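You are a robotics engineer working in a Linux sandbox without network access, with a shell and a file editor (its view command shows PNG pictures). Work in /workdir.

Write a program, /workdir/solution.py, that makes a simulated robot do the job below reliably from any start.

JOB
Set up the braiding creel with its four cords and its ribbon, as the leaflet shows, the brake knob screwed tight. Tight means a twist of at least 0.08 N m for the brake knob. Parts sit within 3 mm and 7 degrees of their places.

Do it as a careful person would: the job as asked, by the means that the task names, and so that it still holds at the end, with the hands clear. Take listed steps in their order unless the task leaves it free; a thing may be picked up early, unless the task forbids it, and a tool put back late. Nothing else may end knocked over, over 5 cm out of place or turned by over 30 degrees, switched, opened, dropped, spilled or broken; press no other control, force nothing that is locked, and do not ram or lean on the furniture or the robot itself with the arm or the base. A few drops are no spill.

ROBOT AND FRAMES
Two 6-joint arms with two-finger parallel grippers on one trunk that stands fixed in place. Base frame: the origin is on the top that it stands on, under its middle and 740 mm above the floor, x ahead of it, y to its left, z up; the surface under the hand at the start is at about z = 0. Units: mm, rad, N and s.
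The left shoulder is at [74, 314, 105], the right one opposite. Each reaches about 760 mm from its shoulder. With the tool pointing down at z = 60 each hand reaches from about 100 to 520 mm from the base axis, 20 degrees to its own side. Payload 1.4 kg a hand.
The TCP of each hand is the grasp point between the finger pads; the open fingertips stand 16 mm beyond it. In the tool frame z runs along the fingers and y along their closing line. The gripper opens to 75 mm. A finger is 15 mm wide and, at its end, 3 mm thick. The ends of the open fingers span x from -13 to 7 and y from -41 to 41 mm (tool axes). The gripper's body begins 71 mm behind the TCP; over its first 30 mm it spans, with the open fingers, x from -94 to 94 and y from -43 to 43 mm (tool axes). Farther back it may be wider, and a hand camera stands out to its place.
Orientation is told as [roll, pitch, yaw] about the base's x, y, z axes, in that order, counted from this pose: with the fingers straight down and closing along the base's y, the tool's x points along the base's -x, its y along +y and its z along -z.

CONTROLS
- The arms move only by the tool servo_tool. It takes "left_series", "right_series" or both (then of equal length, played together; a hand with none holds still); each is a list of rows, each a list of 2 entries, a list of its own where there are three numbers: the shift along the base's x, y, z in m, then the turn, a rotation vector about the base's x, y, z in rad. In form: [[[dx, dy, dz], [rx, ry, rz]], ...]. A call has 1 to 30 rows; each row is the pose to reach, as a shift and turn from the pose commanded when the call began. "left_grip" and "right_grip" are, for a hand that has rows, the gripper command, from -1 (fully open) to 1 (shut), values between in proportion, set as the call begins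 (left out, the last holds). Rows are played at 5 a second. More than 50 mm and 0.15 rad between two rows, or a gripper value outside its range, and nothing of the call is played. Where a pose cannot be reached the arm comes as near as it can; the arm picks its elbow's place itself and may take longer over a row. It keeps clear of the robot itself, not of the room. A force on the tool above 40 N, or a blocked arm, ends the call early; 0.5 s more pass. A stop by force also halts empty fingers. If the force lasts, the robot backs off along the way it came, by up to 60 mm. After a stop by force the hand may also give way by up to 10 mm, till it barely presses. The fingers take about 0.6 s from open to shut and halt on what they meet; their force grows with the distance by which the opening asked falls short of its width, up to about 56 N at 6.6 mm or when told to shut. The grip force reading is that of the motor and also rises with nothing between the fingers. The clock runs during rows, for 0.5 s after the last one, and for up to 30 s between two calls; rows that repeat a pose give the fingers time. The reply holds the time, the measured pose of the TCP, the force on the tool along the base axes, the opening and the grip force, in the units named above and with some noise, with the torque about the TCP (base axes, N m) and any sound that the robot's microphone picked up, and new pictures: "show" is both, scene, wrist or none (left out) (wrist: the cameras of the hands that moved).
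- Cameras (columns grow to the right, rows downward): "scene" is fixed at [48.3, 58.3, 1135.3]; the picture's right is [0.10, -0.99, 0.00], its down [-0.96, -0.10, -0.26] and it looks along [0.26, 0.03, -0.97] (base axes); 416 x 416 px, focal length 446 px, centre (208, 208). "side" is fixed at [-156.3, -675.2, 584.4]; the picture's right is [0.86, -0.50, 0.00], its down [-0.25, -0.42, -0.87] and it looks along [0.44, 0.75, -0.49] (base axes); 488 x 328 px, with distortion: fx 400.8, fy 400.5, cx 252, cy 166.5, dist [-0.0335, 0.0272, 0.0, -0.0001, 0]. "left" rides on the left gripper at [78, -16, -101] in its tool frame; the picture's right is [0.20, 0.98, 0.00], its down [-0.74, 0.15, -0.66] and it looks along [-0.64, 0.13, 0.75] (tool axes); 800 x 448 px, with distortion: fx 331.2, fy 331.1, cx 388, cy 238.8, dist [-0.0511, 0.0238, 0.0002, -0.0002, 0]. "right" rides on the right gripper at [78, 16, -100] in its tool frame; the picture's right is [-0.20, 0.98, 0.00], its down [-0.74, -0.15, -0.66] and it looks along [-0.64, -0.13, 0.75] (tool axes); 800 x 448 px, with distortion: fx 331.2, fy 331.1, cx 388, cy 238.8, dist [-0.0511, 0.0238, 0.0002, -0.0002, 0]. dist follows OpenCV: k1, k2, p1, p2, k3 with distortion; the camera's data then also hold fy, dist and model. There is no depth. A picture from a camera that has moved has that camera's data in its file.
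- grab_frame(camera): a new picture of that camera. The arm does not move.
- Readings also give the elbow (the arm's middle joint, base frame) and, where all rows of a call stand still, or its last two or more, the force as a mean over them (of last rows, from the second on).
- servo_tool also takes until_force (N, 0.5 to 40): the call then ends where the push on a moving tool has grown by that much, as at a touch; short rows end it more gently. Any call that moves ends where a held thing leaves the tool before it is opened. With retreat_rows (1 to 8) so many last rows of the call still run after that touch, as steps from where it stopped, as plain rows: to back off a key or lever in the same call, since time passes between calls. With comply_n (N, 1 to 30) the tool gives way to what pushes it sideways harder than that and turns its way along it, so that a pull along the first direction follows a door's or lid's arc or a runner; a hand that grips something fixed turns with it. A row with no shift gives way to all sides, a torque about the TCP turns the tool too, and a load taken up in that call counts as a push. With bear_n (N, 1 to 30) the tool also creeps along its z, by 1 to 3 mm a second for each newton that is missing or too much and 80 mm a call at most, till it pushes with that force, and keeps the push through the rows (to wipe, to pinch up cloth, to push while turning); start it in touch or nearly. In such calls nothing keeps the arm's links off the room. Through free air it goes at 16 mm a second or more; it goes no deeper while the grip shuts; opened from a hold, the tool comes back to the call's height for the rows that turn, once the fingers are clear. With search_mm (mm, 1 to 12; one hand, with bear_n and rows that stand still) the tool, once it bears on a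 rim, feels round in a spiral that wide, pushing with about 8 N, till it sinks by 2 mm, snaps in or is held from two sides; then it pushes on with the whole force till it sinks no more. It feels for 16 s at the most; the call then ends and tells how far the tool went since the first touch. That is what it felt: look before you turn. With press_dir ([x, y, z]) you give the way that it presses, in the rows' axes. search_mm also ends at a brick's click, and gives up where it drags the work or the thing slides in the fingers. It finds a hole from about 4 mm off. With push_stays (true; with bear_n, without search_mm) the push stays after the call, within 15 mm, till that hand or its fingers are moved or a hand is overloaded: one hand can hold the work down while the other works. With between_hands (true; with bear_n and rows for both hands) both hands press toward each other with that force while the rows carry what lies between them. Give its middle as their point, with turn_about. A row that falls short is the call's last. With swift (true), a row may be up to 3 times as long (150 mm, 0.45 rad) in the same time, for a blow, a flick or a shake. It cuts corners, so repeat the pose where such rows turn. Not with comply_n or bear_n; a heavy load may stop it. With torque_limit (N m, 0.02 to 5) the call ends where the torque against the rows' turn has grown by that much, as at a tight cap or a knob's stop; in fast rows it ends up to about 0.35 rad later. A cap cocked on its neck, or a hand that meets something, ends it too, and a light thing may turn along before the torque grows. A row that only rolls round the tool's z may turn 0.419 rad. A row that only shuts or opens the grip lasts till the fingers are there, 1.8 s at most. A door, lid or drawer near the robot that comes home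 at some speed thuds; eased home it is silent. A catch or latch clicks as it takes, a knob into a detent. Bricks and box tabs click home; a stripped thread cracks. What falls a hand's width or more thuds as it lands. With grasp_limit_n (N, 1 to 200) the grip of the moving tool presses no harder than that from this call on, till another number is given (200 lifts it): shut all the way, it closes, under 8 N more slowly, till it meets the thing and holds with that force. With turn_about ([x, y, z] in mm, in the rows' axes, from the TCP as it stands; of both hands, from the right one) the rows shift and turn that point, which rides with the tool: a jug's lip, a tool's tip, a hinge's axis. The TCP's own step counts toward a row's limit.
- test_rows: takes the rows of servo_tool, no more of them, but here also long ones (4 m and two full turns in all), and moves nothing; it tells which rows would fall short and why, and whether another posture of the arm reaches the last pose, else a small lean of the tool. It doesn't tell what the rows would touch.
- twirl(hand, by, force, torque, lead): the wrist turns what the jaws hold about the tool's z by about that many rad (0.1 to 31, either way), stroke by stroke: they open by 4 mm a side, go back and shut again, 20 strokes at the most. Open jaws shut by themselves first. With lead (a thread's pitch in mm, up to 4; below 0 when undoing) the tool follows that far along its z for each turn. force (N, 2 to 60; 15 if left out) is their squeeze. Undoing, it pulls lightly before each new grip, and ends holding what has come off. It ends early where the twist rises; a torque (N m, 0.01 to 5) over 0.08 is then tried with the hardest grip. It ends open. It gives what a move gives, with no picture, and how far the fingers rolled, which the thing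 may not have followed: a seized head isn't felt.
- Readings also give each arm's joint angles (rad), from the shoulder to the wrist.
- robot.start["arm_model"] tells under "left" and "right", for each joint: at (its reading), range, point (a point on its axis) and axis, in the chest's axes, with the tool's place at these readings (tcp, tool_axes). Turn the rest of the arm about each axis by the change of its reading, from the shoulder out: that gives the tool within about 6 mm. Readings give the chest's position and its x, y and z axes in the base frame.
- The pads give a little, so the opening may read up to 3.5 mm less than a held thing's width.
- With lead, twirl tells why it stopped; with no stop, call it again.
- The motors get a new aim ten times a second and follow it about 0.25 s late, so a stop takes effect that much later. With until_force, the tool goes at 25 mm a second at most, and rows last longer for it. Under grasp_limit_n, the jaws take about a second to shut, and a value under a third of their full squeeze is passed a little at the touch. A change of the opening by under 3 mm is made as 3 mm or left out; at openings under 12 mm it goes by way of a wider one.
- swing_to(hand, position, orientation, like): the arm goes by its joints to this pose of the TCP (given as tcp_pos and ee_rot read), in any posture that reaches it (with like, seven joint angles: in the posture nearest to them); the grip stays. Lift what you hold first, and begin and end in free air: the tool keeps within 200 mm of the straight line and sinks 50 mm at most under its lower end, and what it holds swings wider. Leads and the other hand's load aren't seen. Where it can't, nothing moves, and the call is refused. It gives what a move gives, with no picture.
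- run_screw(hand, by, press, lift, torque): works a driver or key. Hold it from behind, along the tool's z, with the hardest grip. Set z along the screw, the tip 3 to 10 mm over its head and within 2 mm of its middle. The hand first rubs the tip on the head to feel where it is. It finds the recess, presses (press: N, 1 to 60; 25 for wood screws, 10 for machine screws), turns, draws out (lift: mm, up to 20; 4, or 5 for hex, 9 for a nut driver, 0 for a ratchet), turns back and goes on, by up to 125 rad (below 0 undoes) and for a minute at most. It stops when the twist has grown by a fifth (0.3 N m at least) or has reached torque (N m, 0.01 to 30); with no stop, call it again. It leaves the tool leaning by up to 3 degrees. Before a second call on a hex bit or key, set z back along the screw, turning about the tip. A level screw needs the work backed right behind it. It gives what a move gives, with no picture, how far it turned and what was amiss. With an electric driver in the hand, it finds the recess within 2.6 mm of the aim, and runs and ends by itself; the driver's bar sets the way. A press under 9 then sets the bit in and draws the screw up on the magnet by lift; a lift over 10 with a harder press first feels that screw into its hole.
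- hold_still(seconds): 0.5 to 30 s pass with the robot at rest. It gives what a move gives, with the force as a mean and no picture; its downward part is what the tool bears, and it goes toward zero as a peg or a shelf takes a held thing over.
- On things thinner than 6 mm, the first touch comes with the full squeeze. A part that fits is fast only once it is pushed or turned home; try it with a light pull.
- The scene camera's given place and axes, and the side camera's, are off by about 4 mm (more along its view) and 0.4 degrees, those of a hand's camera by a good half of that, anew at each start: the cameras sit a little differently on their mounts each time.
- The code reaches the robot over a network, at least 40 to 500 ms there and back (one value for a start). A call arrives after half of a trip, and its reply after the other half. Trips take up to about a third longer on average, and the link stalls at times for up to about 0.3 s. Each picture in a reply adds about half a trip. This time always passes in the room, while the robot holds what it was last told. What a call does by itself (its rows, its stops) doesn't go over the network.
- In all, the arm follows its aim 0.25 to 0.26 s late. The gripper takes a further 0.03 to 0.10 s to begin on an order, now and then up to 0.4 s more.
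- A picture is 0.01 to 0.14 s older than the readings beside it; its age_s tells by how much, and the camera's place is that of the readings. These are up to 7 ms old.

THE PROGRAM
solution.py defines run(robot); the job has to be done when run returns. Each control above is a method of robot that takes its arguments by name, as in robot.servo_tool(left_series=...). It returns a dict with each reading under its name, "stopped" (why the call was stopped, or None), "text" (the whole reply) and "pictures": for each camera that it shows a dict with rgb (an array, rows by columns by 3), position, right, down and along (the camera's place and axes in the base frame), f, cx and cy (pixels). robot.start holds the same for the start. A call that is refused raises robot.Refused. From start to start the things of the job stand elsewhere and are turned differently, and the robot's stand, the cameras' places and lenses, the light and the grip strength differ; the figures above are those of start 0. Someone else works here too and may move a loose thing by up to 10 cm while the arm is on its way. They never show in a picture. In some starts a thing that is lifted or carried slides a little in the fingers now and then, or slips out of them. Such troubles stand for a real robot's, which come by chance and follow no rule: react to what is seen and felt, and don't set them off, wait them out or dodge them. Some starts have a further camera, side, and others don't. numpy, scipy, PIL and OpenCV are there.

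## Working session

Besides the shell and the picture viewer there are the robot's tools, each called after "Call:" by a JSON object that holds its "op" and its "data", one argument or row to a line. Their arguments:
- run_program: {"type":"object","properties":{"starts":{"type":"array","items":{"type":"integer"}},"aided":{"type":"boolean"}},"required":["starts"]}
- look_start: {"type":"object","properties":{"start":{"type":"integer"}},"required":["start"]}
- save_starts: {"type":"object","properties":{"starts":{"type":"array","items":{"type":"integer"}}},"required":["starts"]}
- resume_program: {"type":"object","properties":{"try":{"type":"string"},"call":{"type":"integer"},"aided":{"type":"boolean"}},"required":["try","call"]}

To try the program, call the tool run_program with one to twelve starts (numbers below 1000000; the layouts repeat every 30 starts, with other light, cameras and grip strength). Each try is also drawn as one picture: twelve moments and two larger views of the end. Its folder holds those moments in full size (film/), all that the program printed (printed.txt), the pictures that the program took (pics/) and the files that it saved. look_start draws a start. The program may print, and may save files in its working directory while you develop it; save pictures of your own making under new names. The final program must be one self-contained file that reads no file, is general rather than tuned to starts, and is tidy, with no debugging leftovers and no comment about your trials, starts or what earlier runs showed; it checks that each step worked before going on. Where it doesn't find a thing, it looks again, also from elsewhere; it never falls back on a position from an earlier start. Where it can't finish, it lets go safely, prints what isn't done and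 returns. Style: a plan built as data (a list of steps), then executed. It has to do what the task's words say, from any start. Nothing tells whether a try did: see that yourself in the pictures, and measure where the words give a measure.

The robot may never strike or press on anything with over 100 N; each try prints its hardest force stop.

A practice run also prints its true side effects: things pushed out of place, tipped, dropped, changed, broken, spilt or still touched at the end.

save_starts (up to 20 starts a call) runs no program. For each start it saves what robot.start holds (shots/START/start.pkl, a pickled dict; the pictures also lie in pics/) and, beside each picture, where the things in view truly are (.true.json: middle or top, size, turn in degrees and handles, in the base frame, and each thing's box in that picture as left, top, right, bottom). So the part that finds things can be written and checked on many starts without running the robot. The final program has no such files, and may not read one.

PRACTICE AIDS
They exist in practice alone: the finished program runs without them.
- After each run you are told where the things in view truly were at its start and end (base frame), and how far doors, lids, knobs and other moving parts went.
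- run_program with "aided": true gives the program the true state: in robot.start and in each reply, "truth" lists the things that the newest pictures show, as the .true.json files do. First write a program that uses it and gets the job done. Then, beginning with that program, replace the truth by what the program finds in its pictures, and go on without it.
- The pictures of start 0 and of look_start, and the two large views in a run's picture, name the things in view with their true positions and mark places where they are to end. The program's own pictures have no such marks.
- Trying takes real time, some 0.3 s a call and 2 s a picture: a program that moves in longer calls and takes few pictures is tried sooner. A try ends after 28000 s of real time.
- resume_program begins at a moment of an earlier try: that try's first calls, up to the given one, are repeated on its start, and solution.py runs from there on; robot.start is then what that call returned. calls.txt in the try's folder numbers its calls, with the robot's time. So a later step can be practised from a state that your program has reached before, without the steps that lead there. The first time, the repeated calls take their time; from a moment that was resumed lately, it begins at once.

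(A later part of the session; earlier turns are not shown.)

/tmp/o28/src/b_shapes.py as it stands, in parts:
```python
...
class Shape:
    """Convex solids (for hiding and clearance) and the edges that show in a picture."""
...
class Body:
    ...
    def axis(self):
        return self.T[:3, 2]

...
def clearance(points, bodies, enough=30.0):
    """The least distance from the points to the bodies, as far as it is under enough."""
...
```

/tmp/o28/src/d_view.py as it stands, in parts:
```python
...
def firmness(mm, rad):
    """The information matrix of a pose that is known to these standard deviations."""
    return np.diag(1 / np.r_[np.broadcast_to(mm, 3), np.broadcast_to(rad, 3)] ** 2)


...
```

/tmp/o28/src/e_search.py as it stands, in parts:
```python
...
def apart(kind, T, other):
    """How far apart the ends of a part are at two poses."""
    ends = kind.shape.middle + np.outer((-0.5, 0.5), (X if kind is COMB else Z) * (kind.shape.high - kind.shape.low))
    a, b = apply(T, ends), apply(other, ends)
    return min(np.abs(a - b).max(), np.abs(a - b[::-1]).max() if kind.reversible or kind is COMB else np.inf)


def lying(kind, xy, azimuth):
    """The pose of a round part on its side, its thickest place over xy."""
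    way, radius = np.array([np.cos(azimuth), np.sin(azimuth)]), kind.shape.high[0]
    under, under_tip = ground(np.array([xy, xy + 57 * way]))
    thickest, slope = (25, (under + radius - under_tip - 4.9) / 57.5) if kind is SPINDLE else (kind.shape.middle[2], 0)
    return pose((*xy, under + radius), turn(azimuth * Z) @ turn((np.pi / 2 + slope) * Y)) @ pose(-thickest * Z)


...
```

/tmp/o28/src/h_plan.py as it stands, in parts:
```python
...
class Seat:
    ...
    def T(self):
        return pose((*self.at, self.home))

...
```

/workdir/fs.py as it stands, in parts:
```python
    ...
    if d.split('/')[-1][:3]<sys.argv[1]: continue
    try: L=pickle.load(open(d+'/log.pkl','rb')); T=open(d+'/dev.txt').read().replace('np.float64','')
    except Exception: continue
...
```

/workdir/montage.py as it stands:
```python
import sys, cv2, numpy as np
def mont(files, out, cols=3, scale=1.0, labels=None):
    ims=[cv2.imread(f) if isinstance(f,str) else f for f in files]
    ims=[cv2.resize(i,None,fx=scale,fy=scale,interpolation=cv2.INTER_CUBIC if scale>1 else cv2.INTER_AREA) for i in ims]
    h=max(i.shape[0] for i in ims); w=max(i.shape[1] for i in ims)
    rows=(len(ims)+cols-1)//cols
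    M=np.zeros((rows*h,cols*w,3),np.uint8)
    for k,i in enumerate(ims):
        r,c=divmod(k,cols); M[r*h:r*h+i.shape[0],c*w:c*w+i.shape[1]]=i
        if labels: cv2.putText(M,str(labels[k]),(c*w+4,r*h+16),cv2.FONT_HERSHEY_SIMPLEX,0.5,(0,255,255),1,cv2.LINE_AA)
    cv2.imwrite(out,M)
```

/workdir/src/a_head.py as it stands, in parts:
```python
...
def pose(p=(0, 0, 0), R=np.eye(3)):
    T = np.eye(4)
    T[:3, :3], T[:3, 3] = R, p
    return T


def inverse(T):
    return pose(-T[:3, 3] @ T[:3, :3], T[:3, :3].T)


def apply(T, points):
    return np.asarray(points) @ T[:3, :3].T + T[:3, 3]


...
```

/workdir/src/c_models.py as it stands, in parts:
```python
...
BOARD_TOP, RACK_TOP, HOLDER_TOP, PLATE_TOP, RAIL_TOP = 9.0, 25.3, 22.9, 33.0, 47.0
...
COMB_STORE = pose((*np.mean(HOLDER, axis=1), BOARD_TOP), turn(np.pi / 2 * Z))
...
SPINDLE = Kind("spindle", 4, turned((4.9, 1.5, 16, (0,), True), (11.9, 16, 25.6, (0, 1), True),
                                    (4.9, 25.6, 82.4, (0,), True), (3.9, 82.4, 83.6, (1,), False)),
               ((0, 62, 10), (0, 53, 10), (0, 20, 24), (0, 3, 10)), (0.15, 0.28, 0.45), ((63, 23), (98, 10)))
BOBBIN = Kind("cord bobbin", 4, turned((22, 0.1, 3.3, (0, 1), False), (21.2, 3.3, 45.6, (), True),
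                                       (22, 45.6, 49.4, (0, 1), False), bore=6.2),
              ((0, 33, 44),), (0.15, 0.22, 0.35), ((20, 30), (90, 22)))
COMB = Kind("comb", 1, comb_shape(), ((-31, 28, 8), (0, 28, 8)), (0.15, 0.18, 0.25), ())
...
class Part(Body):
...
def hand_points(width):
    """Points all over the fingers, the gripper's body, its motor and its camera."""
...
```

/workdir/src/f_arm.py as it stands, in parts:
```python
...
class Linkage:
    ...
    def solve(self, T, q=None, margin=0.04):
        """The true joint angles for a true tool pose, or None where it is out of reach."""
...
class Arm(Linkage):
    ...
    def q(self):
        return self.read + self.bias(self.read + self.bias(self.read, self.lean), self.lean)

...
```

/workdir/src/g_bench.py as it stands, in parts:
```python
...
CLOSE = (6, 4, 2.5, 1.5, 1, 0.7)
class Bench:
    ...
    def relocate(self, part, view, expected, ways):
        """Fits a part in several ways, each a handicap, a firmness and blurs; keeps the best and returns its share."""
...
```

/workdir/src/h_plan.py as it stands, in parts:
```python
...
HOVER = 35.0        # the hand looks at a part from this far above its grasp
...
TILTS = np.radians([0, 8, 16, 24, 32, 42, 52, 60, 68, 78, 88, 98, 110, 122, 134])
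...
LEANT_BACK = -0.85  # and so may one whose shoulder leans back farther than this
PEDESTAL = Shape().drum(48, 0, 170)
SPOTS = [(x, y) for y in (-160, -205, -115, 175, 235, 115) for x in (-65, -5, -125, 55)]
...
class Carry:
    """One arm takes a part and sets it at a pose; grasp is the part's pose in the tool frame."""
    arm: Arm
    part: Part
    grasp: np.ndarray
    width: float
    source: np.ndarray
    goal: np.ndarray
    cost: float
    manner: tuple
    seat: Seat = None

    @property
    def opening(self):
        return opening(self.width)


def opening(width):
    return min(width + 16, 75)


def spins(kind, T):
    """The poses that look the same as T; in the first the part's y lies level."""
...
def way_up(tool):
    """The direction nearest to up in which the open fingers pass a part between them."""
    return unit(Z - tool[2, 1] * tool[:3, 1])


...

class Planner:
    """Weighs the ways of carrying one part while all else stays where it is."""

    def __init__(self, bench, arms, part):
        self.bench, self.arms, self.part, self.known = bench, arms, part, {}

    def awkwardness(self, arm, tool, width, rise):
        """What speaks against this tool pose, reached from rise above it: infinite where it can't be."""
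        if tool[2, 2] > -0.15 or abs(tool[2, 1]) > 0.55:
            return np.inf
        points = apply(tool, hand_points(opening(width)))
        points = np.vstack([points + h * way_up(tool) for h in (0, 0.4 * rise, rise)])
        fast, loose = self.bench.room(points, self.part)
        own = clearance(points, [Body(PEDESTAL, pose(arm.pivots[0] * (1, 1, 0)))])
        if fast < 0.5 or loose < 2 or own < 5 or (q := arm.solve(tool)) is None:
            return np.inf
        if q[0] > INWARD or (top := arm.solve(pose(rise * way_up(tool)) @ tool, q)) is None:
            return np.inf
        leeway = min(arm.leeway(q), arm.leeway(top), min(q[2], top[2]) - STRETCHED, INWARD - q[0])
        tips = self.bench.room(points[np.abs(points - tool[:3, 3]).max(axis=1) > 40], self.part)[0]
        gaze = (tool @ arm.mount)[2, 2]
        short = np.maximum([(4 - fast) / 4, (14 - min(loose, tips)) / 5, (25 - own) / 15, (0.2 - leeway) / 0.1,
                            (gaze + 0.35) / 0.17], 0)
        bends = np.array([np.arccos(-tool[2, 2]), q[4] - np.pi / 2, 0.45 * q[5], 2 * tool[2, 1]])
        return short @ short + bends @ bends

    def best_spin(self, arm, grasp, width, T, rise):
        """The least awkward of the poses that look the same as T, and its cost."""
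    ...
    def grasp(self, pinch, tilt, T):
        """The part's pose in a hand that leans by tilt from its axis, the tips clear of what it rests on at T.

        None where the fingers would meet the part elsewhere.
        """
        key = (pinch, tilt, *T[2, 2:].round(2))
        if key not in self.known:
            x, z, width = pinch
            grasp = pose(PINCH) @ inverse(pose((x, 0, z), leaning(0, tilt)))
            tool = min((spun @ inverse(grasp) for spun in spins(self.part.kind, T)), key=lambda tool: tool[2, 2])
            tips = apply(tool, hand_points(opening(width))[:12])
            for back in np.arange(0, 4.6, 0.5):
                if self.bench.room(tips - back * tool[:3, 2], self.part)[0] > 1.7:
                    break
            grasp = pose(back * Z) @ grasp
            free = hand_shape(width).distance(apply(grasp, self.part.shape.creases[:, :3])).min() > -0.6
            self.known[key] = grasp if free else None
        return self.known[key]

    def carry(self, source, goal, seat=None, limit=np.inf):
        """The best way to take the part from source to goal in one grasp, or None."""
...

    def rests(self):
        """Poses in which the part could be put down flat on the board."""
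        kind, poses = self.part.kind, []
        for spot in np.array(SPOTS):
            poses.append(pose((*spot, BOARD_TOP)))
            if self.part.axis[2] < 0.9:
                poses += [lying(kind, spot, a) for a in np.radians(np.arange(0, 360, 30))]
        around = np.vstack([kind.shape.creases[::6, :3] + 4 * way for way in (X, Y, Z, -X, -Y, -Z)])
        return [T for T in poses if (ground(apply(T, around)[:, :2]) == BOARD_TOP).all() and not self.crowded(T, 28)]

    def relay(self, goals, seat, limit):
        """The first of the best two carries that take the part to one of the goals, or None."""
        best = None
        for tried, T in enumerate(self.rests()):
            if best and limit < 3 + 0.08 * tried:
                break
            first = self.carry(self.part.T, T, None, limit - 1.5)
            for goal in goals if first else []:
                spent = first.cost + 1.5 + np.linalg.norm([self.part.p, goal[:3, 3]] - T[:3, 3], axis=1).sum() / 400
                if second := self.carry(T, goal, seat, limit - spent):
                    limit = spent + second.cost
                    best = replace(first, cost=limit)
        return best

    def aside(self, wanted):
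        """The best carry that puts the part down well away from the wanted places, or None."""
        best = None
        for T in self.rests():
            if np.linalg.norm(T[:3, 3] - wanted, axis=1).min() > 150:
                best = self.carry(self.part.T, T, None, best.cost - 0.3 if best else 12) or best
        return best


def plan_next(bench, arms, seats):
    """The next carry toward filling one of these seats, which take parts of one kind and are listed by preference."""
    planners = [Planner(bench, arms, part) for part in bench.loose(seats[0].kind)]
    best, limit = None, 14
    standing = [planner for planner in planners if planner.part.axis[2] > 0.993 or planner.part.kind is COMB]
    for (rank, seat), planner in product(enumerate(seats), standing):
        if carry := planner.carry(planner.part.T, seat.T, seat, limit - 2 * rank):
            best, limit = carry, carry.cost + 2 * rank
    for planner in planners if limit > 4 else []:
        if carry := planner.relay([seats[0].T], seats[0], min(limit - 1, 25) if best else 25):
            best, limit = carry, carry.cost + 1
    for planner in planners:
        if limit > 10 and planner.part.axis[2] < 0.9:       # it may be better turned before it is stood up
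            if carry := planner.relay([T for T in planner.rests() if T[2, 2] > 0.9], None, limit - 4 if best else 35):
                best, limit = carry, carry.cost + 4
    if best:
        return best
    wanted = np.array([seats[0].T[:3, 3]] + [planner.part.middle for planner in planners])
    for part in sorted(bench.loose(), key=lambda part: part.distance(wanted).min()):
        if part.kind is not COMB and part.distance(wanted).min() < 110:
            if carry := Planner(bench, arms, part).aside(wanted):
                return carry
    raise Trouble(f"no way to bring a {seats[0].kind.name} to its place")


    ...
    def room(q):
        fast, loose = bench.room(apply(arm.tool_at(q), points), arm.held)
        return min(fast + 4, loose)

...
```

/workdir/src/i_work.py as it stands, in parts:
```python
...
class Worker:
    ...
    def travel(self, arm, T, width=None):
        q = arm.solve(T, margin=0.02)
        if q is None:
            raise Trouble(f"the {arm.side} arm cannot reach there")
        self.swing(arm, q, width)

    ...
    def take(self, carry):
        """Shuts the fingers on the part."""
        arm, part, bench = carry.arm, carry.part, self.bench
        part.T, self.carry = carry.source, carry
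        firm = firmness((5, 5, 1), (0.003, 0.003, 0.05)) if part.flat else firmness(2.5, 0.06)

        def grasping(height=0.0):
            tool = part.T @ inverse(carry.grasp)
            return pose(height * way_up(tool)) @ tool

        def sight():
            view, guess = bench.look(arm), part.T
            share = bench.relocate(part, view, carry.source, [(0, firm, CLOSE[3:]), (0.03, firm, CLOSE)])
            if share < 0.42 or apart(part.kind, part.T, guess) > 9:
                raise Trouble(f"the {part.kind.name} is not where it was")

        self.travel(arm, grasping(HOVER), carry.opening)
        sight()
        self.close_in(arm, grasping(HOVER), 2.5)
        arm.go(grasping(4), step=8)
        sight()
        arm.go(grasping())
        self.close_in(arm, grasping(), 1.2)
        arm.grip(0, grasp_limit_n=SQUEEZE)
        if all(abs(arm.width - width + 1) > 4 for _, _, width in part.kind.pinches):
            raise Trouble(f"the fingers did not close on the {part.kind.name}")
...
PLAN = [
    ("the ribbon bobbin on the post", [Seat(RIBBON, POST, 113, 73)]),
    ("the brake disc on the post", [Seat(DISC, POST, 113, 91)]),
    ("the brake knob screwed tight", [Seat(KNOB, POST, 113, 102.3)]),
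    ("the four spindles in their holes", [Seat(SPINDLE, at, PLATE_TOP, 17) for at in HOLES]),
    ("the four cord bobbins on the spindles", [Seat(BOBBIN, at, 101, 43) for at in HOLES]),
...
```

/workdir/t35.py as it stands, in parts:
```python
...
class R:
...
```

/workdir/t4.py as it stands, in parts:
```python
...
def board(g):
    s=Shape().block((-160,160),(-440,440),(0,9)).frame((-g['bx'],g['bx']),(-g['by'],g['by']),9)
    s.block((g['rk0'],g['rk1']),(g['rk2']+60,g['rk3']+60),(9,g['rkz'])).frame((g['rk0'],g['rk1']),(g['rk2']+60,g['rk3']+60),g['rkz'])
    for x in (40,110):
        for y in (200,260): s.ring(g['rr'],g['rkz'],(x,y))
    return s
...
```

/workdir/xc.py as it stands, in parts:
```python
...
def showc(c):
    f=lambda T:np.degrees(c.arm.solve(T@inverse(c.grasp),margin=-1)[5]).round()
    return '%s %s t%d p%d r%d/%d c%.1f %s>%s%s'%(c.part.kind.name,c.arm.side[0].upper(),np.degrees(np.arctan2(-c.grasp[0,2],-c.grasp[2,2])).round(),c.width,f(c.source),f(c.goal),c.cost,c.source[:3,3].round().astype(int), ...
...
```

```bash
cd /workdir; cat show.py; python show.py "034_start142" 492,495,501,507; cat replay.py | head -60
```

```text
# usage: show.py RUN n1,n2,... [k] [cols] : replays a run and draws those looks with the model's edges
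import sys,io,contextlib
from replay import *
run=sys.argv[1]; want=[int(a) for a in sys.argv[2].split(',')]; k=float(sys.argv[3]) if len(sys.argv)>3 else 1; cols=int(sys.argv[4]) if len(sys.argv)>4 else 2
G=load([rundir(run)+'/solution.py']); keepraw(G); ims=[]; B=G['Bench']; l0=B.look
def look(s,arm,*a,**kw):
    v=l0(s,arm,*a,**kw)
    if v.n in want:
        w,h=v.size/k; box=None if k<=1 else (388-w/2,250-h/2,388+w/2,250+h/2)
        ims.append(draw(v,s.bodies,s.bodies,k,box,label=v.n)[::-1,::-1].copy())
    return v
B.look=look
with contextlib.redirect_stdout(io.StringIO()): play(G,run,max(want)+1)
mont(ims,'v/a.png',cols)
import glob,pickle,cv2,numpy as np,os,sys
from montage import mont
class Refused(Exception): pass
class End(BaseException): pass
def rundir(run): return sorted(glob.glob(f'/workdir/runs/{run}*'))[-1]
class Replay:
    Refused=Refused
    def __init__(s,run,stop=None):
        s.dir=rundir(run); s.L=pickle.load(open(s.dir+'/log.pkl','rb')); s.i=0; s.stop=stop; s.files={}
        for cam in ('left','right','scene','side'):
            F=sorted(glob.glob(f'{s.dir}/pics/*_{cam}.png'),key=lambda f:int(os.path.basename(f).split('_')[0]))
            I=[i for i,l in enumerate(s.L) if isinstance(l[2],dict) and cam in l[2].get('pictures',{})]
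            if len(F)!=len(I): print('pictures',cam,len(F),len(I))
            s.files.update({(i,cam):f for i,f in zip(I,F)})
        s.start=s.get(0)
    def get(s,i):
        r=s.L[i][2]
        if isinstance(r,str): raise Refused(r)
        r=dict(r); r['pictures']={k:{**p,'rgb':cv2.imread(s.files[i,k])[...,::-1].copy()} for k,p in r.get('pictures',{}).items()}
        return r
    def __getattr__(s,name):
        def call(**kw):
            s.i+=1
            if s.i>=len(s.L) or (s.stop and s.i>s.stop): raise End()
            if s.L[s.i][0]!=name or s.L[s.i][1].get('show')!=kw.get('show'): print('DIVERGED at',s.i,s.L[s.i][0],name); raise End()
            return s.get(s.i)
        return call
def load(files):
    G={'OFFLINE':1}
    for f in files: exec(compile(open(f).read(),f,'exec'),G)
    return G
def play(G,run,stop=None):
    R=G['_R']=Replay(run,stop)
    try: G['run'](R)
    except End: pass
    return R
def draw(view,bodies,others=(),k=1,box=None,gamma=.7,label=None):
    im=np.clip(getattr(view,'raw',view.rgb),0,255); im=(255*(im/255)**gamma).astype(np.uint8)[...,::-1]
    x0,y0,x1,y1=[int(v) for v in box] if box is not None else (0,0,*view.size)
    x0=max(x0,0);y0=max(y0,0)
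    im=cv2.resize(np.ascontiguousarray(im[y0:y1,x0:x1]),None,fx=k,fy=k,interpolation=cv2.INTER_CUBIC)
    for i,b in enumerate(bodies):
        _,uv,_=view.outline(b,others)
        for u in (uv-[x0,y0]+.5)*k-.5: cv2.circle(im,tuple((u*16).round().astype(int)),12 if k>1.5 else 6,[(0,255,0),(255,0,255),(0,255,255),(255,255,0)][i%4],-1,cv2.LINE_AA,4)
    if label is not None: cv2.putText(im,str(label),(4,16),0,.5,(0,255,255),1,cv2.LINE_AA)
    return im
def keepraw(G):
    V=G['View']; i0=V.__init__
    def init(s,p): i0(s,p); s.raw=p['rgb']; s.n=G['_R'].i if '_R' in G else 0
    V.__init__=init
```

View /workdir/v/a.png

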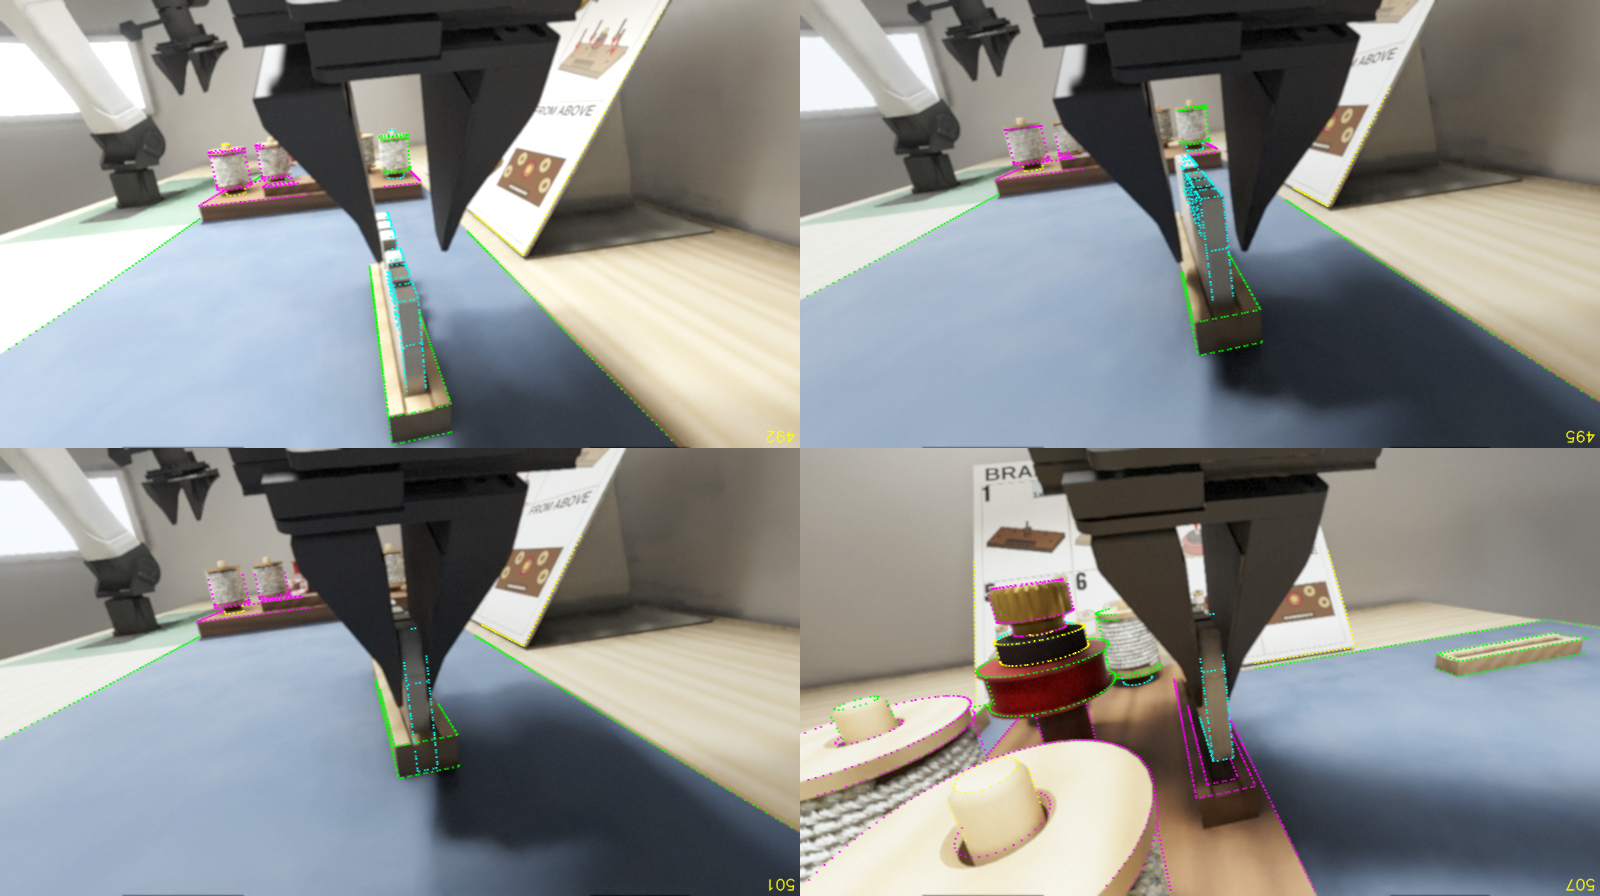

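```bash
cd /workdir; cat > t45.py <<'EOF'
from t35 import *
def state(n=65):
    w=Worker(R(n),[]); B=w.bench; B.leaflet.T=pose((191,-60,0)); B.parts=[]
    def add(k,T,seat=None):
        p=Part(k,T); p.seat=seat; B.parts.append(p); return p
    for _,(x,) in PLAN[:3]: add(x.kind,x.T,x)
    return w,B,add
if __name__=='__main__':
    w,B,add=state()
    for x in PLAN[3][1][:3]: add(SPINDLE,x.T,x)
    for xy in ((-108.9,272.4),(-29.8,316.5),(-66.5,-160)): add(BOBBIN,pose((*xy,9)))
    add(COMB,COMB_STORE)
    p=add(SPINDLE,lying(SPINDLE,np.array([58.+25,104]),0.0)); print(p.p,p.middle)
    pl=Planner(B,w.arms,p)
    for pinch in SPINDLE.pinches:
      for t in TILTS[4:]:
        for sign in (1,-1):
          g=pl.grasp(pinch,sign*t,p.T)
          if g is None: continue
          out=[]
          for sp in spins(SPINDLE,p.T):
            tool=sp@inverse(g)
            if tool[2,2]>-0.15 or abs(tool[2,1])>0.55: continue
            pts=apply(tool,hand_points(opening(pinch[2]))); a=w.arms[0]; q=a.solve(tool)
            out.append('%.1f/%.1f %s'%(B.room(pts,p)[0],B.room(apply(tool,hand_points(pinch[2]+8)),p)[0],None if q is None else np.degrees(q[5]).round()))
          print(pinch,np.degrees(sign*t).round(),out,'%.1f'%pl.best_spin(w.arms[0],g,pinch[2],p.T,HOVER)[0])
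EOF
python t45.py | sed 's/np.float64//g'
```

```text
[ 58.185 104.     23.936] [100.42  104.     18.769]
(0, 62, 10) 32.0 ['-36.3/-36.3 None', '-50.9/-50.9 None', '-50.9/-50.9 None'] inf
(0, 62, 10) -32.0 ['-35.3/-35.3 None', '-45.4/-45.4 None', '-45.4/-45.4 None'] inf
(0, 62, 10) 42.0 ['-17.3/-17.3 None', '-33.1/-33.1 None', '-33.1/-33.1 None'] inf
(0, 62, 10) -42.0 ['-11.1/-11.1 None', '-22.7/-22.7 None', '-22.7/-22.7 None'] inf
(0, 62, 10) 52.0 ['-1.4/0.7 None', '-14.3/-14.3 None', '-14.3/-14.3 None'] inf
(0, 62, 10) -52.0 ['-2.0/-0.7 None', '-5.5/-4.2 None', '-5.5/-4.2 None'] inf
(0, 62, 10) 60.0 ['-0.9/1.2 None', '-4.0/-2.4 None', '-3.7/-2.4 None'] inf
(0, 62, 10) -60.0 ['-2.0/-0.0 None', '-4.9/-3.5 None', '-4.9/-3.5 None'] inf
(0, 62, 10) 68.0 ['-0.9/1.8 None', '-4.1/-1.8 None', '-3.1/-1.8 None'] inf
(0, 62, 10) -68.0 ['-1.1/0.9 None', '-4.1/-2.7 None', '-4.1/-2.7 None'] inf
(0, 62, 10) 78.0 ['-1.8/2.0 None', '-4.2/-1.6 None', '-2.3/-0.9 None'] inf
(0, 62, 10) -78.0 ['-0.9/2.0 None', '-3.8/-3.8 None', '-4.4/-1.5 None'] inf
(0, 62, 10) 88.0 ['-0.9/2.0 None', '-4.3/-0.5 None', '-1.3/0.1 None'] inf
(0, 62, 10) -88.0 ['-0.9/2.0 None', '-1.6/-0.5 None', '-4.3/-0.7 None'] inf
(0, 62, 10) 98.0 ['-0.9/2.0 10.0', '-4.5/-0.7 6.0', '-0.3/1.1 None'] inf
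(0, 62, 10) -98.0 ['-0.9/2.0 None', '-0.3/1.1 None', '-4.2/-0.8 None'] inf
(0, 62, 10) 110.0 ['-1.7/2.0 10.0', '-4.8/-1.5 10.0', '-2.0/-0.6 12.0'] inf
(0, 62, 10) -110.0 ['-2.0/2.0 None', '-1.6/-0.7 None', '-4.8/-1.9 None'] inf
(0, 62, 10) 122.0 ['-2.0/1.3 10.0', '-4.9/-2.2 14.0', '-3.5/-2.2 8.0'] inf
(0, 62, 10) 134.0 ['-2.0/-0.0 10.0', '-4.8/-3.4 18.0', '-4.8/-3.5 3.0'] inf
(0, 53, 10) 32.0 ['-35.2/-35.2 None', '-49.8/-49.8 None', '-49.8/-49.8 None'] inf
(0, 53, 10) -32.0 ['-34.2/-34.2 None', '-44.4/-44.4 None', '-44.4/-44.4 None'] inf
(0, 53, 10) 42.0 ['-16.2/-16.2 None', '-32.0/-32.0 None', '-32.0/-32.0 None'] inf
(0, 53, 10) -42.0 ['-10.0/-10.0 None', '-21.6/-21.6 None', '-21.6/-21.6 None'] inf
(0, 53, 10) 52.0 ['-2.0/0.9 None', '-13.2/-13.2 None', '-13.2/-13.2 None'] inf
(0, 53, 10) -52.0 ['-2.9/0.4 None', '-4.4/-3.1 None', '-5.4/-3.1 None'] inf
(0, 53, 10) 60.0 ['-2.0/0.9 None', '-5.3/-2.0 None', '-2.6/-1.3 None'] inf
(0, 53, 10) -60.0 ['-2.0/0.9 None', '-3.8/-2.4 None', '-4.5/-2.5 None'] inf
(0, 53, 10) 68.0 ['-2.0/0.9 None', '-4.1/-2.3 None', '-2.0/-0.7 None'] inf
(0, 53, 10) -68.0 ['-2.0/1.4 None', '-3.0/-1.6 None', '-5.7/-2.0 None'] inf
(0, 53, 10) 78.0 ['-2.0/2.0 None', '-4.2/-2.6 None', '-1.2/0.2 None'] inf
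(0, 53, 10) -78.0 ['-1.7/2.0 None', '-2.0/-1.8 None', '-4.0/-1.9 None'] inf
(0, 53, 10) 88.0 ['-0.9/2.0 None', '-4.2/-0.5 None', '-0.2/1.2 None'] inf
(0, 53, 10) -88.0 ['-0.9/2.0 None', '-1.5/-1.5 None', '-4.2/-0.6 None'] inf
(0, 53, 10) 98.0 ['-0.9/2.0 10.0', '-4.7/-1.1 6.0', '-0.1/2.2 None'] inf
(0, 53, 10) -98.0 ['-0.9/2.0 None', '-0.4/-0.4 None', '-4.6/-0.8 None'] inf
(0, 53, 10) 110.0 ['-0.9/2.0 10.0', '-3.9/-1.0 10.0', '-0.9/0.5 12.0'] inf
(0, 53, 10) -110.0 ['-1.8/2.0 None', '-1.8/-1.8 None', '-4.1/-1.3 None'] inf
(0, 53, 10) 122.0 ['-2.0/2.0 11.0', '-4.5/-1.2 14.0', '-2.4/-1.1 8.0'] inf
(0, 53, 10) 134.0 ['-2.0/0.9 10.0', '-3.7/-2.3 18.0', '-3.7/-2.6 3.0'] inf
(0, 20, 24) 32.0 ['-31.2/-31.2 None', '-45.8/-45.8 None', '-45.8/-45.8 None'] inf
(0, 20, 24) -32.0 ['-30.2/-30.2 None', '-40.3/-40.3 None', '-40.3/-40.3 None'] inf
(0, 20, 24) 42.0 ['-12.2/-12.2 None', '-28.0/-28.0 None', '-28.0/-28.0 None'] inf
(0, 20, 24) -42.0 ['-7.1/-6.0 None', '-17.6/-17.6 None', '-17.6/-17.6 None'] inf
(0, 20, 24) 52.0 ['-7.4/-5.8 None', '-9.2/-9.2 None', '-9.2/-9.2 None'] inf
(0, 20, 24) -52.0 ['-7.7/-3.9 None', '-4.7/-4.3 None', '-7.9/-7.0 None'] inf
(0, 20, 24) 60.0 ['-7.5/-5.0 None', '-8.1/-8.1 None', '-7.7/-3.9 None'] inf
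(0, 20, 24) -60.0 ['-6.4/-3.9 None', '-4.0/-4.0 None', '-6.8/-5.0 None'] inf
(0, 20, 24) 68.0 ['-6.8/-3.9 None', '-8.0/-7.0 None', '-5.4/-4.0 None'] inf
(0, 20, 24) -68.0 ['-6.5/-3.9 None', '-3.2/-3.6 None', '-7.7/-5.6 None'] inf
(0, 20, 24) 78.0 ['-6.8/-3.9 None', '-8.0/-5.9 None', '-2.1/-1.9 None'] inf
(0, 20, 24) -78.0 ['-6.8/-3.4 None', '-2.5/-3.3 None', '-7.4/-5.2 None'] inf
(0, 20, 24) 88.0 ['-6.8/-2.8 None', '-7.7/-4.3 2.0', '-0.4/-0.9 None'] inf
(0, 20, 24) -88.0 ['-6.8/-2.8 None', '-6.0/-6.0 None', '-7.7/-4.1 None'] inf
(0, 20, 24) 98.0 ['-6.5/-2.8 10.0', '-7.9/-4.4 6.0', '-3.8/-2.0 16.0'] inf
(0, 20, 24) -98.0 ['-6.4/-2.8 None', '-3.8/-2.0 None', '-7.9/-4.3 None'] inf
(0, 20, 24) 110.0 ['-6.8/-2.8 11.0', '-7.7/-5.0 10.0', '-1.9/-1.7 13.0'] inf
(0, 20, 24) -110.0 ['-6.8/-2.8 None', '-1.9/-1.2 None', '-7.9/-5.1 None'] inf
(0, 20, 24) 122.0 ['-6.5/-3.9 11.0', '-7.6/-4.9 14.0', '-2.8/-3.2 10.0'] inf
(0, 20, 24) -122.0 ['-6.8/-3.9 None', '-2.5/-2.5 None', '-7.9/-5.3 None'] inf
(0, 20, 24) 134.0 ['-6.4/-3.9 11.0', '-6.8/-4.6 18.0', '-3.9/-4.4 5.0'] inf
(0, 20, 24) -134.0 ['-9.0/-9.0 None', '-11.1/-11.1 None', '-7.8/-6.2 None'] inf
(0, 3, 10) -68.0 ['-0.9/2.2 None', '-1.3/-1.3 None', '-2.8/0.9 None'] inf
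(0, 3, 10) -78.0 ['-0.9/3.1 None', '-3.6/-3.6 None', '-2.1/0.3 None'] inf
(0, 3, 10) -88.0 ['0.2/3.1 None', '-5.9/-5.9 None', '-1.2/1.0 None'] inf
(0, 3, 10) 98.0 ['0.2/3.1 11.0', '-1.6/2.2 6.0', '-0.0/1.2 17.0'] inf
(0, 3, 10) -98.0 ['0.2/3.1 None', '-1.0/-1.0 None', '-1.5/2.2 None'] inf
(0, 3, 10) 110.0 ['-0.3/3.1 12.0', '-1.9/0.8 10.0', '-0.6/0.4 14.0'] inf
(0, 3, 10) -110.0 ['-0.7/3.1 None', '-0.2/0.0 None', '-2.1/1.0 None'] inf
(0, 3, 10) 122.0 ['-0.9/3.1 12.0', '-2.1/1.2 15.0', '-4.7/-4.7 11.0'] inf
(0, 3, 10) -122.0 ['-0.9/2.0 None', '-0.9/-0.5 None', '-2.2/0.6 None'] inf
(0, 3, 10) 134.0 ['-0.9/2.0 12.0', '-1.8/0.1 18.0', '-4.0/-4.0 6.0'] inf
(0, 3, 10) -134.0 ['-6.9/-6.9 None', '-9.1/-9.1 None', '-3.1/-1.5 None'] inf
```

```bash
cd /workdir; python - <<'EOF'
import re
p='src/h_plan.py'; s=open(p).read()
s=s.replace('''PEDESTAL = Shape()''','''SPARES = (16, 7)    # the fingers open that much wider than a part, or where room is short, that much
PEDESTAL = Shape()''')
s=s.replace('''    @property
    def opening(self):
        return opening(self.width)


def opening(width):
    return min(width + 16, 75)
''','''    @property
    def opening(self):
        return min(self.width + SPARES[0], 75)
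''')
s=s.replace('''class Planner:
''','''def approach(bench, part, tool, width, rise):
    """The opening with which the hand comes down to this pose, the points that it passes and their room."""
    for spare in SPARES:
        opening = min(width + spare, 75)
        points = np.vstack([apply(tool, hand_points(opening)) + h * way_up(tool) for h in (0, 0.4 * rise, rise)])
        fast, loose = bench.room(points, part)
        if not -4 < min(fast - 0.5, loose - 2) < 0:
            break
    return opening, points, fast, loose


class Planner:
''')
s=s.replace('''        points = apply(tool, hand_points(opening(width)))
        points = np.vstack([points + h * way_up(tool) for h in (0, 0.4 * rise, rise)])
        fast, loose = self.bench.room(points, self.part)
''','''        opening, points, fast, loose = approach(self.bench, self.part, tool, width, rise)
''')
s=s.replace('''        return short @ short + bends @ bends
''','''        return short @ short + bends @ bends + 3 * (opening < width + SPARES[0])
''')
s=s.replace('''            tips = apply(tool, hand_points(opening(width))[:12])
            for back in np.arange(0, 4.6, 0.5):
                if self.bench.room(tips - back * tool[:3, 2], self.part)[0] > 1.7:
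                    break
''','''            for spare, back in product(SPARES, np.arange(0, 4.6, 0.5)):
                tips = apply(tool, hand_points(width + spare)[:12] - back * Z)
                if self.bench.room(tips, self.part)[0] > 1.7:
                    break
''')
open(p,'w').write(s)
p='src/i_work.py'; s=open(p).read()
s=s.replace('''        part.T, self.carry = carry.source, carry
        firm = firmness((5, 5, 1), (0.003, 0.003, 0.05)) if part.flat else firmness(2.5, 0.06)
''','''        part.T, self.carry = carry.source, carry
        firm = firmness((5, 5, 1), (0.003, 0.003, 0.05)) if part.flat else firmness(2.5, 0.06)
        ways = [(0, firm + firmness(1.2, 1), CLOSE[3:]), (0.08, firm, CLOSE[3:]), (0.1, firm, CLOSE)]
''')
s=s.replace('''            share = bench.relocate(part, view, carry.source, [(0, firm, CLOSE[3:]), (0.03, firm, CLOSE)])
            if share < 0.42 or apart(part.kind, part.T, guess) > 9:
''','''            if bench.relocate(part, view, guess, ways) < 0.4 or apart(part.kind, part.T, guess) > 9:
''')
s=s.replace('''        self.travel(arm, grasping(HOVER), carry.opening)
''','''        self.travel(arm, grasping(HOVER), approach(bench, part, grasping(), carry.width, HOVER)[0])
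''')
open(p,'w').write(s)
EOF
grep -n "opening" src/*.py xc.py | cut -c1-170
cat > t46.py <<'EOF'
# coverage of the planner for fallen spindles: is there any grasp at the source?
from t45 import *
rng=np.random.default_rng(int(sys.argv[1])); w,B,add=state(); keep=list(B.parts); res=[]
for i in range(int(sys.argv[2])):
    B.parts=list(keep); ns=rng.integers(0,4)
    for x in PLAN[3][1][:ns]: add(SPINDLE,x.T,x)
    while True:
        xy=np.array([rng.uniform(-150,200),rng.uniform(-220,400)]); az=rng.uniform(-np.pi,np.pi); T=lying(SPINDLE,xy,az)
        pts=apply(T,SPINDLE.shape.creases[:,:3]); 
        if clearance(pts,B.bodies)>-0.5 and abs(T[2,2])<0.2: break
    p=add(SPINDLE,T); pl=Planner(B,w.arms,p); best=(np.inf,)
    for pinch,t,sign,arm in product(SPINDLE.pinches,TILTS[5:],(1,-1),w.arms):
        if (t-1.7)**2>min(1.7,best[0]): continue
        g=pl.grasp(pinch,sign*t,p.T)
        if g is not None: best=min(best,(pl.best_spin(arm,g,pinch[2],p.T,HOVER)[0],pinch,np.degrees(sign*t).round(),arm.side))
    res.append(best[0])
    if best[0]>8: print(ns,xy.round(),np.degrees(az).round(),'z',T[2,3].round(),best,flush=True)
res=np.array(res); print('inf',np.isinf(res).mean(),'>8',(res>8).mean(),len(res))
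EOF
(python t46.py 1 150 > v/c1.txt &  python t46.py 2 150 > v/c2.txt; wait); cat v/c1.txt v/c2.txt | sed 's/np.float64//g'
```

```text
src/c_models.py:115:    """The fingers at that opening and the gripper's body, in the tool frame."""
src/h_plan.py:40:    def opening(self):
src/h_plan.py:66:    """The opening with which the hand comes down to this pose, the points that it passes and their room."""
src/h_plan.py:68:        opening = min(width + spare, 75)
src/h_plan.py:69:        points = np.vstack([apply(tool, hand_points(opening)) + h * way_up(tool) for h in (0, 0.4 * rise, rise)])
src/h_plan.py:73:    return opening, points, fast, loose
src/h_plan.py:86:        opening, points, fast, loose = approach(self.bench, self.part, tool, width, rise)
src/h_plan.py:98:        return short @ short + bends @ bends + 3 * (opening < width + SPARES[0])
src/i_work.py:197:        arm.grip(self.carry.opening)
src/i_work.py:294:                arm.grip(self.carry.opening)
src/i_work.py:304:        arm.grip(self.carry.opening)
src/i_work.py:344:            arm.grip(max(self.carry.opening, arm.width))
3 [-17.  17.] 1.0 z 48.0 ((9.205172088956765), (0, 3, 10), (134.0), 'right')
3 [181.  -3.] 92.0 z 15.0 (inf,)
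0 [ 174. -192.] 115.0 z 11.0 (inf,)
3 [127.  20.] 129.0 z 48.0 ((8.713017189985145), (0, 53, 10), (-88.0), 'left')
inf 0.013333333333333334 >8 0.02666666666666667 150
2 [ 41. -28.] -17.0 z 48.0 (inf,)
2 [ 35. -28.] -45.0 z 48.0 ((8.541430157946248), (0, 20, 24), (110.0), 'left')
inf 0.006666666666666667 >8 0.013333333333333334 150
```

```bash
cd /workdir; sed -i 's/        opening = min(width + spare, 75)\n//' src/h_plan.py; cat > t47.py <<'EOF'
# full plans for fallen spindles
from t45 import *
rng=np.random.default_rng(int(sys.argv[1])); w,B,add=state(); add(COMB,COMB_STORE)
for xy in ((-108.9,272.4),(-29.8,316.5),(-11,140),(96,381)): add(BOBBIN,pose((*xy,9)))
keep=[(p,p.T) for p in B.parts]
for i in range(int(sys.argv[2])):
    B.parts=[p for p,T in keep]
    for p,T in keep: p.T=T
    ns=3
    for x in PLAN[3][1][:ns]: add(SPINDLE,x.T,x)
    while True:
        xy=np.array([rng.uniform(-60,200),rng.uniform(-200,400)]); az=rng.uniform(-np.pi,np.pi)
        if i==0 and sys.argv[1]=='1': xy,az=np.array([83.,104]),0.
        T=lying(SPINDLE,xy,az); pts=apply(T,SPINDLE.shape.creases[:,:3]); 
        if clearance(pts,B.bodies)>-0.5 and abs(T[2,2])<0.2: break
    p=add(SPINDLE,T); s='%s az%d z%d'%(xy.round(),np.degrees(az),T[2,3]); t=time.time()
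    try:
        for _ in range(5):
            c=plan_next(B,w.arms,PLAN[3][1][3:]); s+=' | '+showc(c); c.part.T,c.part.seat=c.goal,c.seat
            if c.seat: break
    except Trouble as e: s+=' !!! '+str(e)
    print(s,'%.0fs'%(time.time()-t),flush=True)
EOF
(timeout 570 python t47.py 1 12 > v/c1.txt & timeout 570 python t47.py 2 12 > v/c2.txt; wait); cat v/c1.txt v/c2.txt | sed 's/np.float64//g'
```

```text
[ 83. 104.] az0 z23 | spL t110 p10 r10/-97 c12.3>[ -44 -103] az-149 | spL t-60 p10 r93/-104 c9.4>[  -5 -160] az0 | spL t16 p10 r1/-3 c0.2 150s
[-53. 252.] az13 z23 | spL t122 p10 r1/-104 c11.2>[ -44 -103] az-149 | spL t-60 p10 r93/-104 c9.4>[  -5 -160] az0 | spL t16 p10 r1/-3 c0.2 156s
[ -11. -167.] az-81 z23 | spR t-98 p10 r-61/66 c8.7>[  16 -172] az150 | spL t-88 p10 r17/17 c8.0>[  16 -172] az150 | spL t-88 p10 r17/17 c8.0>[  16 -172] az150 | spL t-88 p10 r17/17 c8.0>[  16 -172] az150 | spL t-88 p10 r17/17 c8.0>[  16 -172] az150 346s
[ 52. 202.] az-27 z40 | spL t110 p10 r-27/-93 c9.8>[ -44 -148] az-149 | spL t-60 p10 r97/-104 c9.4>[  -5 -160] az0 | spL t16 p10 r1/-3 c0.2 154s
```

```bash
cd /workdir; python - <<'EOF'
p='src/h_plan.py'; s=open(p).read()
s=s.replace('''    def rests(self):
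        """Poses in which the part could be put down flat on the board."""
        kind, poses = self.part.kind, []
        for spot in np.array(SPOTS):
            poses.append(pose((*spot, BOARD_TOP)))
            if self.part.axis[2] < 0.9:
                poses += [lying(kind, spot, a) for a in np.radians(np.arange(0, 360, 30))]
''','''    def rests(self, upright=True):
        """Poses in which the part could be put down flat on the board, the upright ones first."""
        kind, poses = self.part.kind, [pose((*spot, BOARD_TOP)) for spot in SPOTS]
        if not upright:
            poses += [lying(kind, spot, a) for spot in np.array(SPOTS) for a in np.radians(np.arange(0, 360, 30))]
''')
s=s.replace('''        for tried, T in enumerate(self.rests()):
''','''        for tried, T in enumerate(self.rests(upright=bool(seat))):
''')
s=s.replace('''        for T in self.rests():
            if np.linalg.norm(T[:3, 3] - wanted''','''        for T in self.rests(upright=self.part.axis[2] > 0.9):
            if np.linalg.norm(T[:3, 3] - wanted''')
s=s.replace('''planner.relay([T for T in planner.rests() if T[2, 2] > 0.9], None, limit - 4 if best else 35)''','''planner.relay(planner.rests(), None, limit - 4 if best else 35)''')
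s=s.replace('''        opening = min(width + spare, 75)
        points = np.vstack([apply(tool, hand_points(opening)) + h * way_up(tool) for h in (0, 0.4 * rise, rise)])
''','''        points = apply(tool, hand_points(width + spare))
        points = np.vstack([points + h * way_up(tool) for h in (0, 0.4 * rise, rise)])
''').replace("    return opening, points, fast, loose","    return width + spare, points, fast, loose")
s=s.replace("        return min(self.width + SPARES[0], 75)","        return self.width + SPARES[0]")
open(p,'w').write(s)
EOF
(timeout 570 python t47.py 3 12 > v/c1.txt & timeout 570 python t47.py 2 12 > v/c2.txt; wait); cat v/c1.txt v/c2.txt | sed 's/np.float64//g'
```

```text
[  91. -144.] az-24 z23 | spR t122 p10 r54/-38 c9.4>[-125 -185] az90 | spL t-68 p10 r-35/-61 c7.4>[-125  115] az0 | spL t0 p10 r3/-3 c0.0 67s
[-30.  35.] az6 z47 | boL t8 p44 r-6/7 c0.0>[ -65 -160] az0 !!! no way to bring a spindle to its place 6s
[ 52. 152.] az85 z40 | spL t-68 p10 r-103/-61 c8.0>[-125  115] az0 | spL t0 p10 r3/-3 c0.0 9s
[ 141. -182.] az74 z23 | spR t110 p10 r-51/-80 c10.7>[ -53 -181] az119 | spL t-68 p10 r-9/-61 c7.2>[-125  115] az0 | spL t0 p10 r3/-3 c0.0 67s
[  37. -145.] az57 z23 | spR t110 p10 r-20/-71 c8.1>[ -53 -181] az119 | spL t-68 p10 r-9/-61 c7.2>[-125  115] az0 | spL t0 p10 r3/-3 c0.0 65s
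[ 18. 245.] az79 z23 | spL t-98 p10 r-108/-8 c10.0>[ -53 -181] az119 | spL t-68 p10 r-9/-61 c7.2>[-125  115] az0 | spL t0 p10 r3/-3 c0.0 71s
[137. 327.] az-143 z23 | spL t-68 p10 r22/-61 c7.4>[-125  115] az0 | spL t0 p10 r3/-3 c0.0 4s
[-22. 219.] az-74 z23 | spL t-98 p10 r98/-8 c9.9>[ -53 -181] az119 | spL t-68 p10 r-9/-61 c7.2>[-125  115] az0 | spL t0 p10 r3/-3 c0.0 72s
[102. 164.] az169 z40 | spL t-68 p10 r-8/-61 c7.1>[-125  115] az0 | spL t0 p10 r3/-3 c0.0 4s
[145. 274.] az-160 z23 | spL t-68 p10 r10/-61 c7.3>[-125  115] az0 | spL t0 p10 r3/-3 c0.0 4s
[  36. -149.] az-110 z23 | spR t-88 p10 r-36/70 c8.5>[  16 -172] az150 | spL t-68 p10 r18/-61 c7.3>[-125  115] az0 | spL t0 p10 r3/-3 c0.0 70s
[191. 225.] az-103 z14 | spL t110 p10 r-114/-105 c15.0>[ -44 -103] az-149 | spL t-68 p10 r91/-61 c7.8>[-125  115] az0 | spL t0 p10 r3/-3 c0.0 81s
[ -11. -167.] az-81 z23 | spR t-98 p10 r-61/66 c8.7>[  16 -172] az150 | spL t-68 p10 r18/-61 c7.3>[-125  115] az0 | spL t0 p10 r3/-3 c0.0 67s
[ 52. 202.] az-27 z40 | spL t110 p10 r-27/-93 c9.8>[ -44 -148] az-149 | spL t-68 p10 r94/-61 c7.9>[-125  115] az0 | spL t0 p10 r3/-3 c0.0 74s
[ 23. 355.] az-10 z23 | spL t98 p24 r-33/-94 c10.9>[ -44 -148] az-149 | spL t-68 p10 r94/-61 c7.9>[-125  115] az0 | spL t0 p10 r3/-3 c0.0 77s
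[ 120. -136.] az-142 z23 | spR t-78 p10 r-7/35 c8.7>[  80 -160] az180 | spL t-68 p10 r45/-61 c7.6>[-125  115] az0 | spL t0 p10 r3/-3 c0.0 62s
[ 74. 156.] az130 z40 | spL t-68 p10 r-51/-61 c7.5>[-125  115] az0 | spL t0 p10 r3/-3 c0.0 4s
[ -34. -177.] az72 z23 | spR t98 p10 r-29/-66 c7.9>[ -53 -181] az119 | spL t-68 p10 r-9/-61 c7.2>[-125  115] az0 | spL t0 p10 r3/-3 c0.0 65s
[ -31. -188.] az119 z23 | spL t-68 p10 r-10/-61 c7.3>[-125  115] az0 | spL t0 p10 r3/-3 c0.0 5s
[-57. -22.] az-176 z47 | spL t-68 p10 r48/-61 c7.2>[-125  115] az0 | spL t0 p10 r3/-3 c0.0 6s
[ 155. -134.] az-159 z23 | spR t-78 p10 r9/35 c9.6>[  80 -160] az180 | spL t-68 p10 r45/-61 c7.6>[-125  115] az0 | spL t0 p10 r3/-3 c0.0 69s
[  76. -196.] az-126 z23 | spR t-88 p10 r-27/65 c8.4>[  76 -172] az150 | spL t-68 p10 r12/-61 c7.3>[-125  115] az0 | spL t0 p10 r3/-3 c0.0 66s
```

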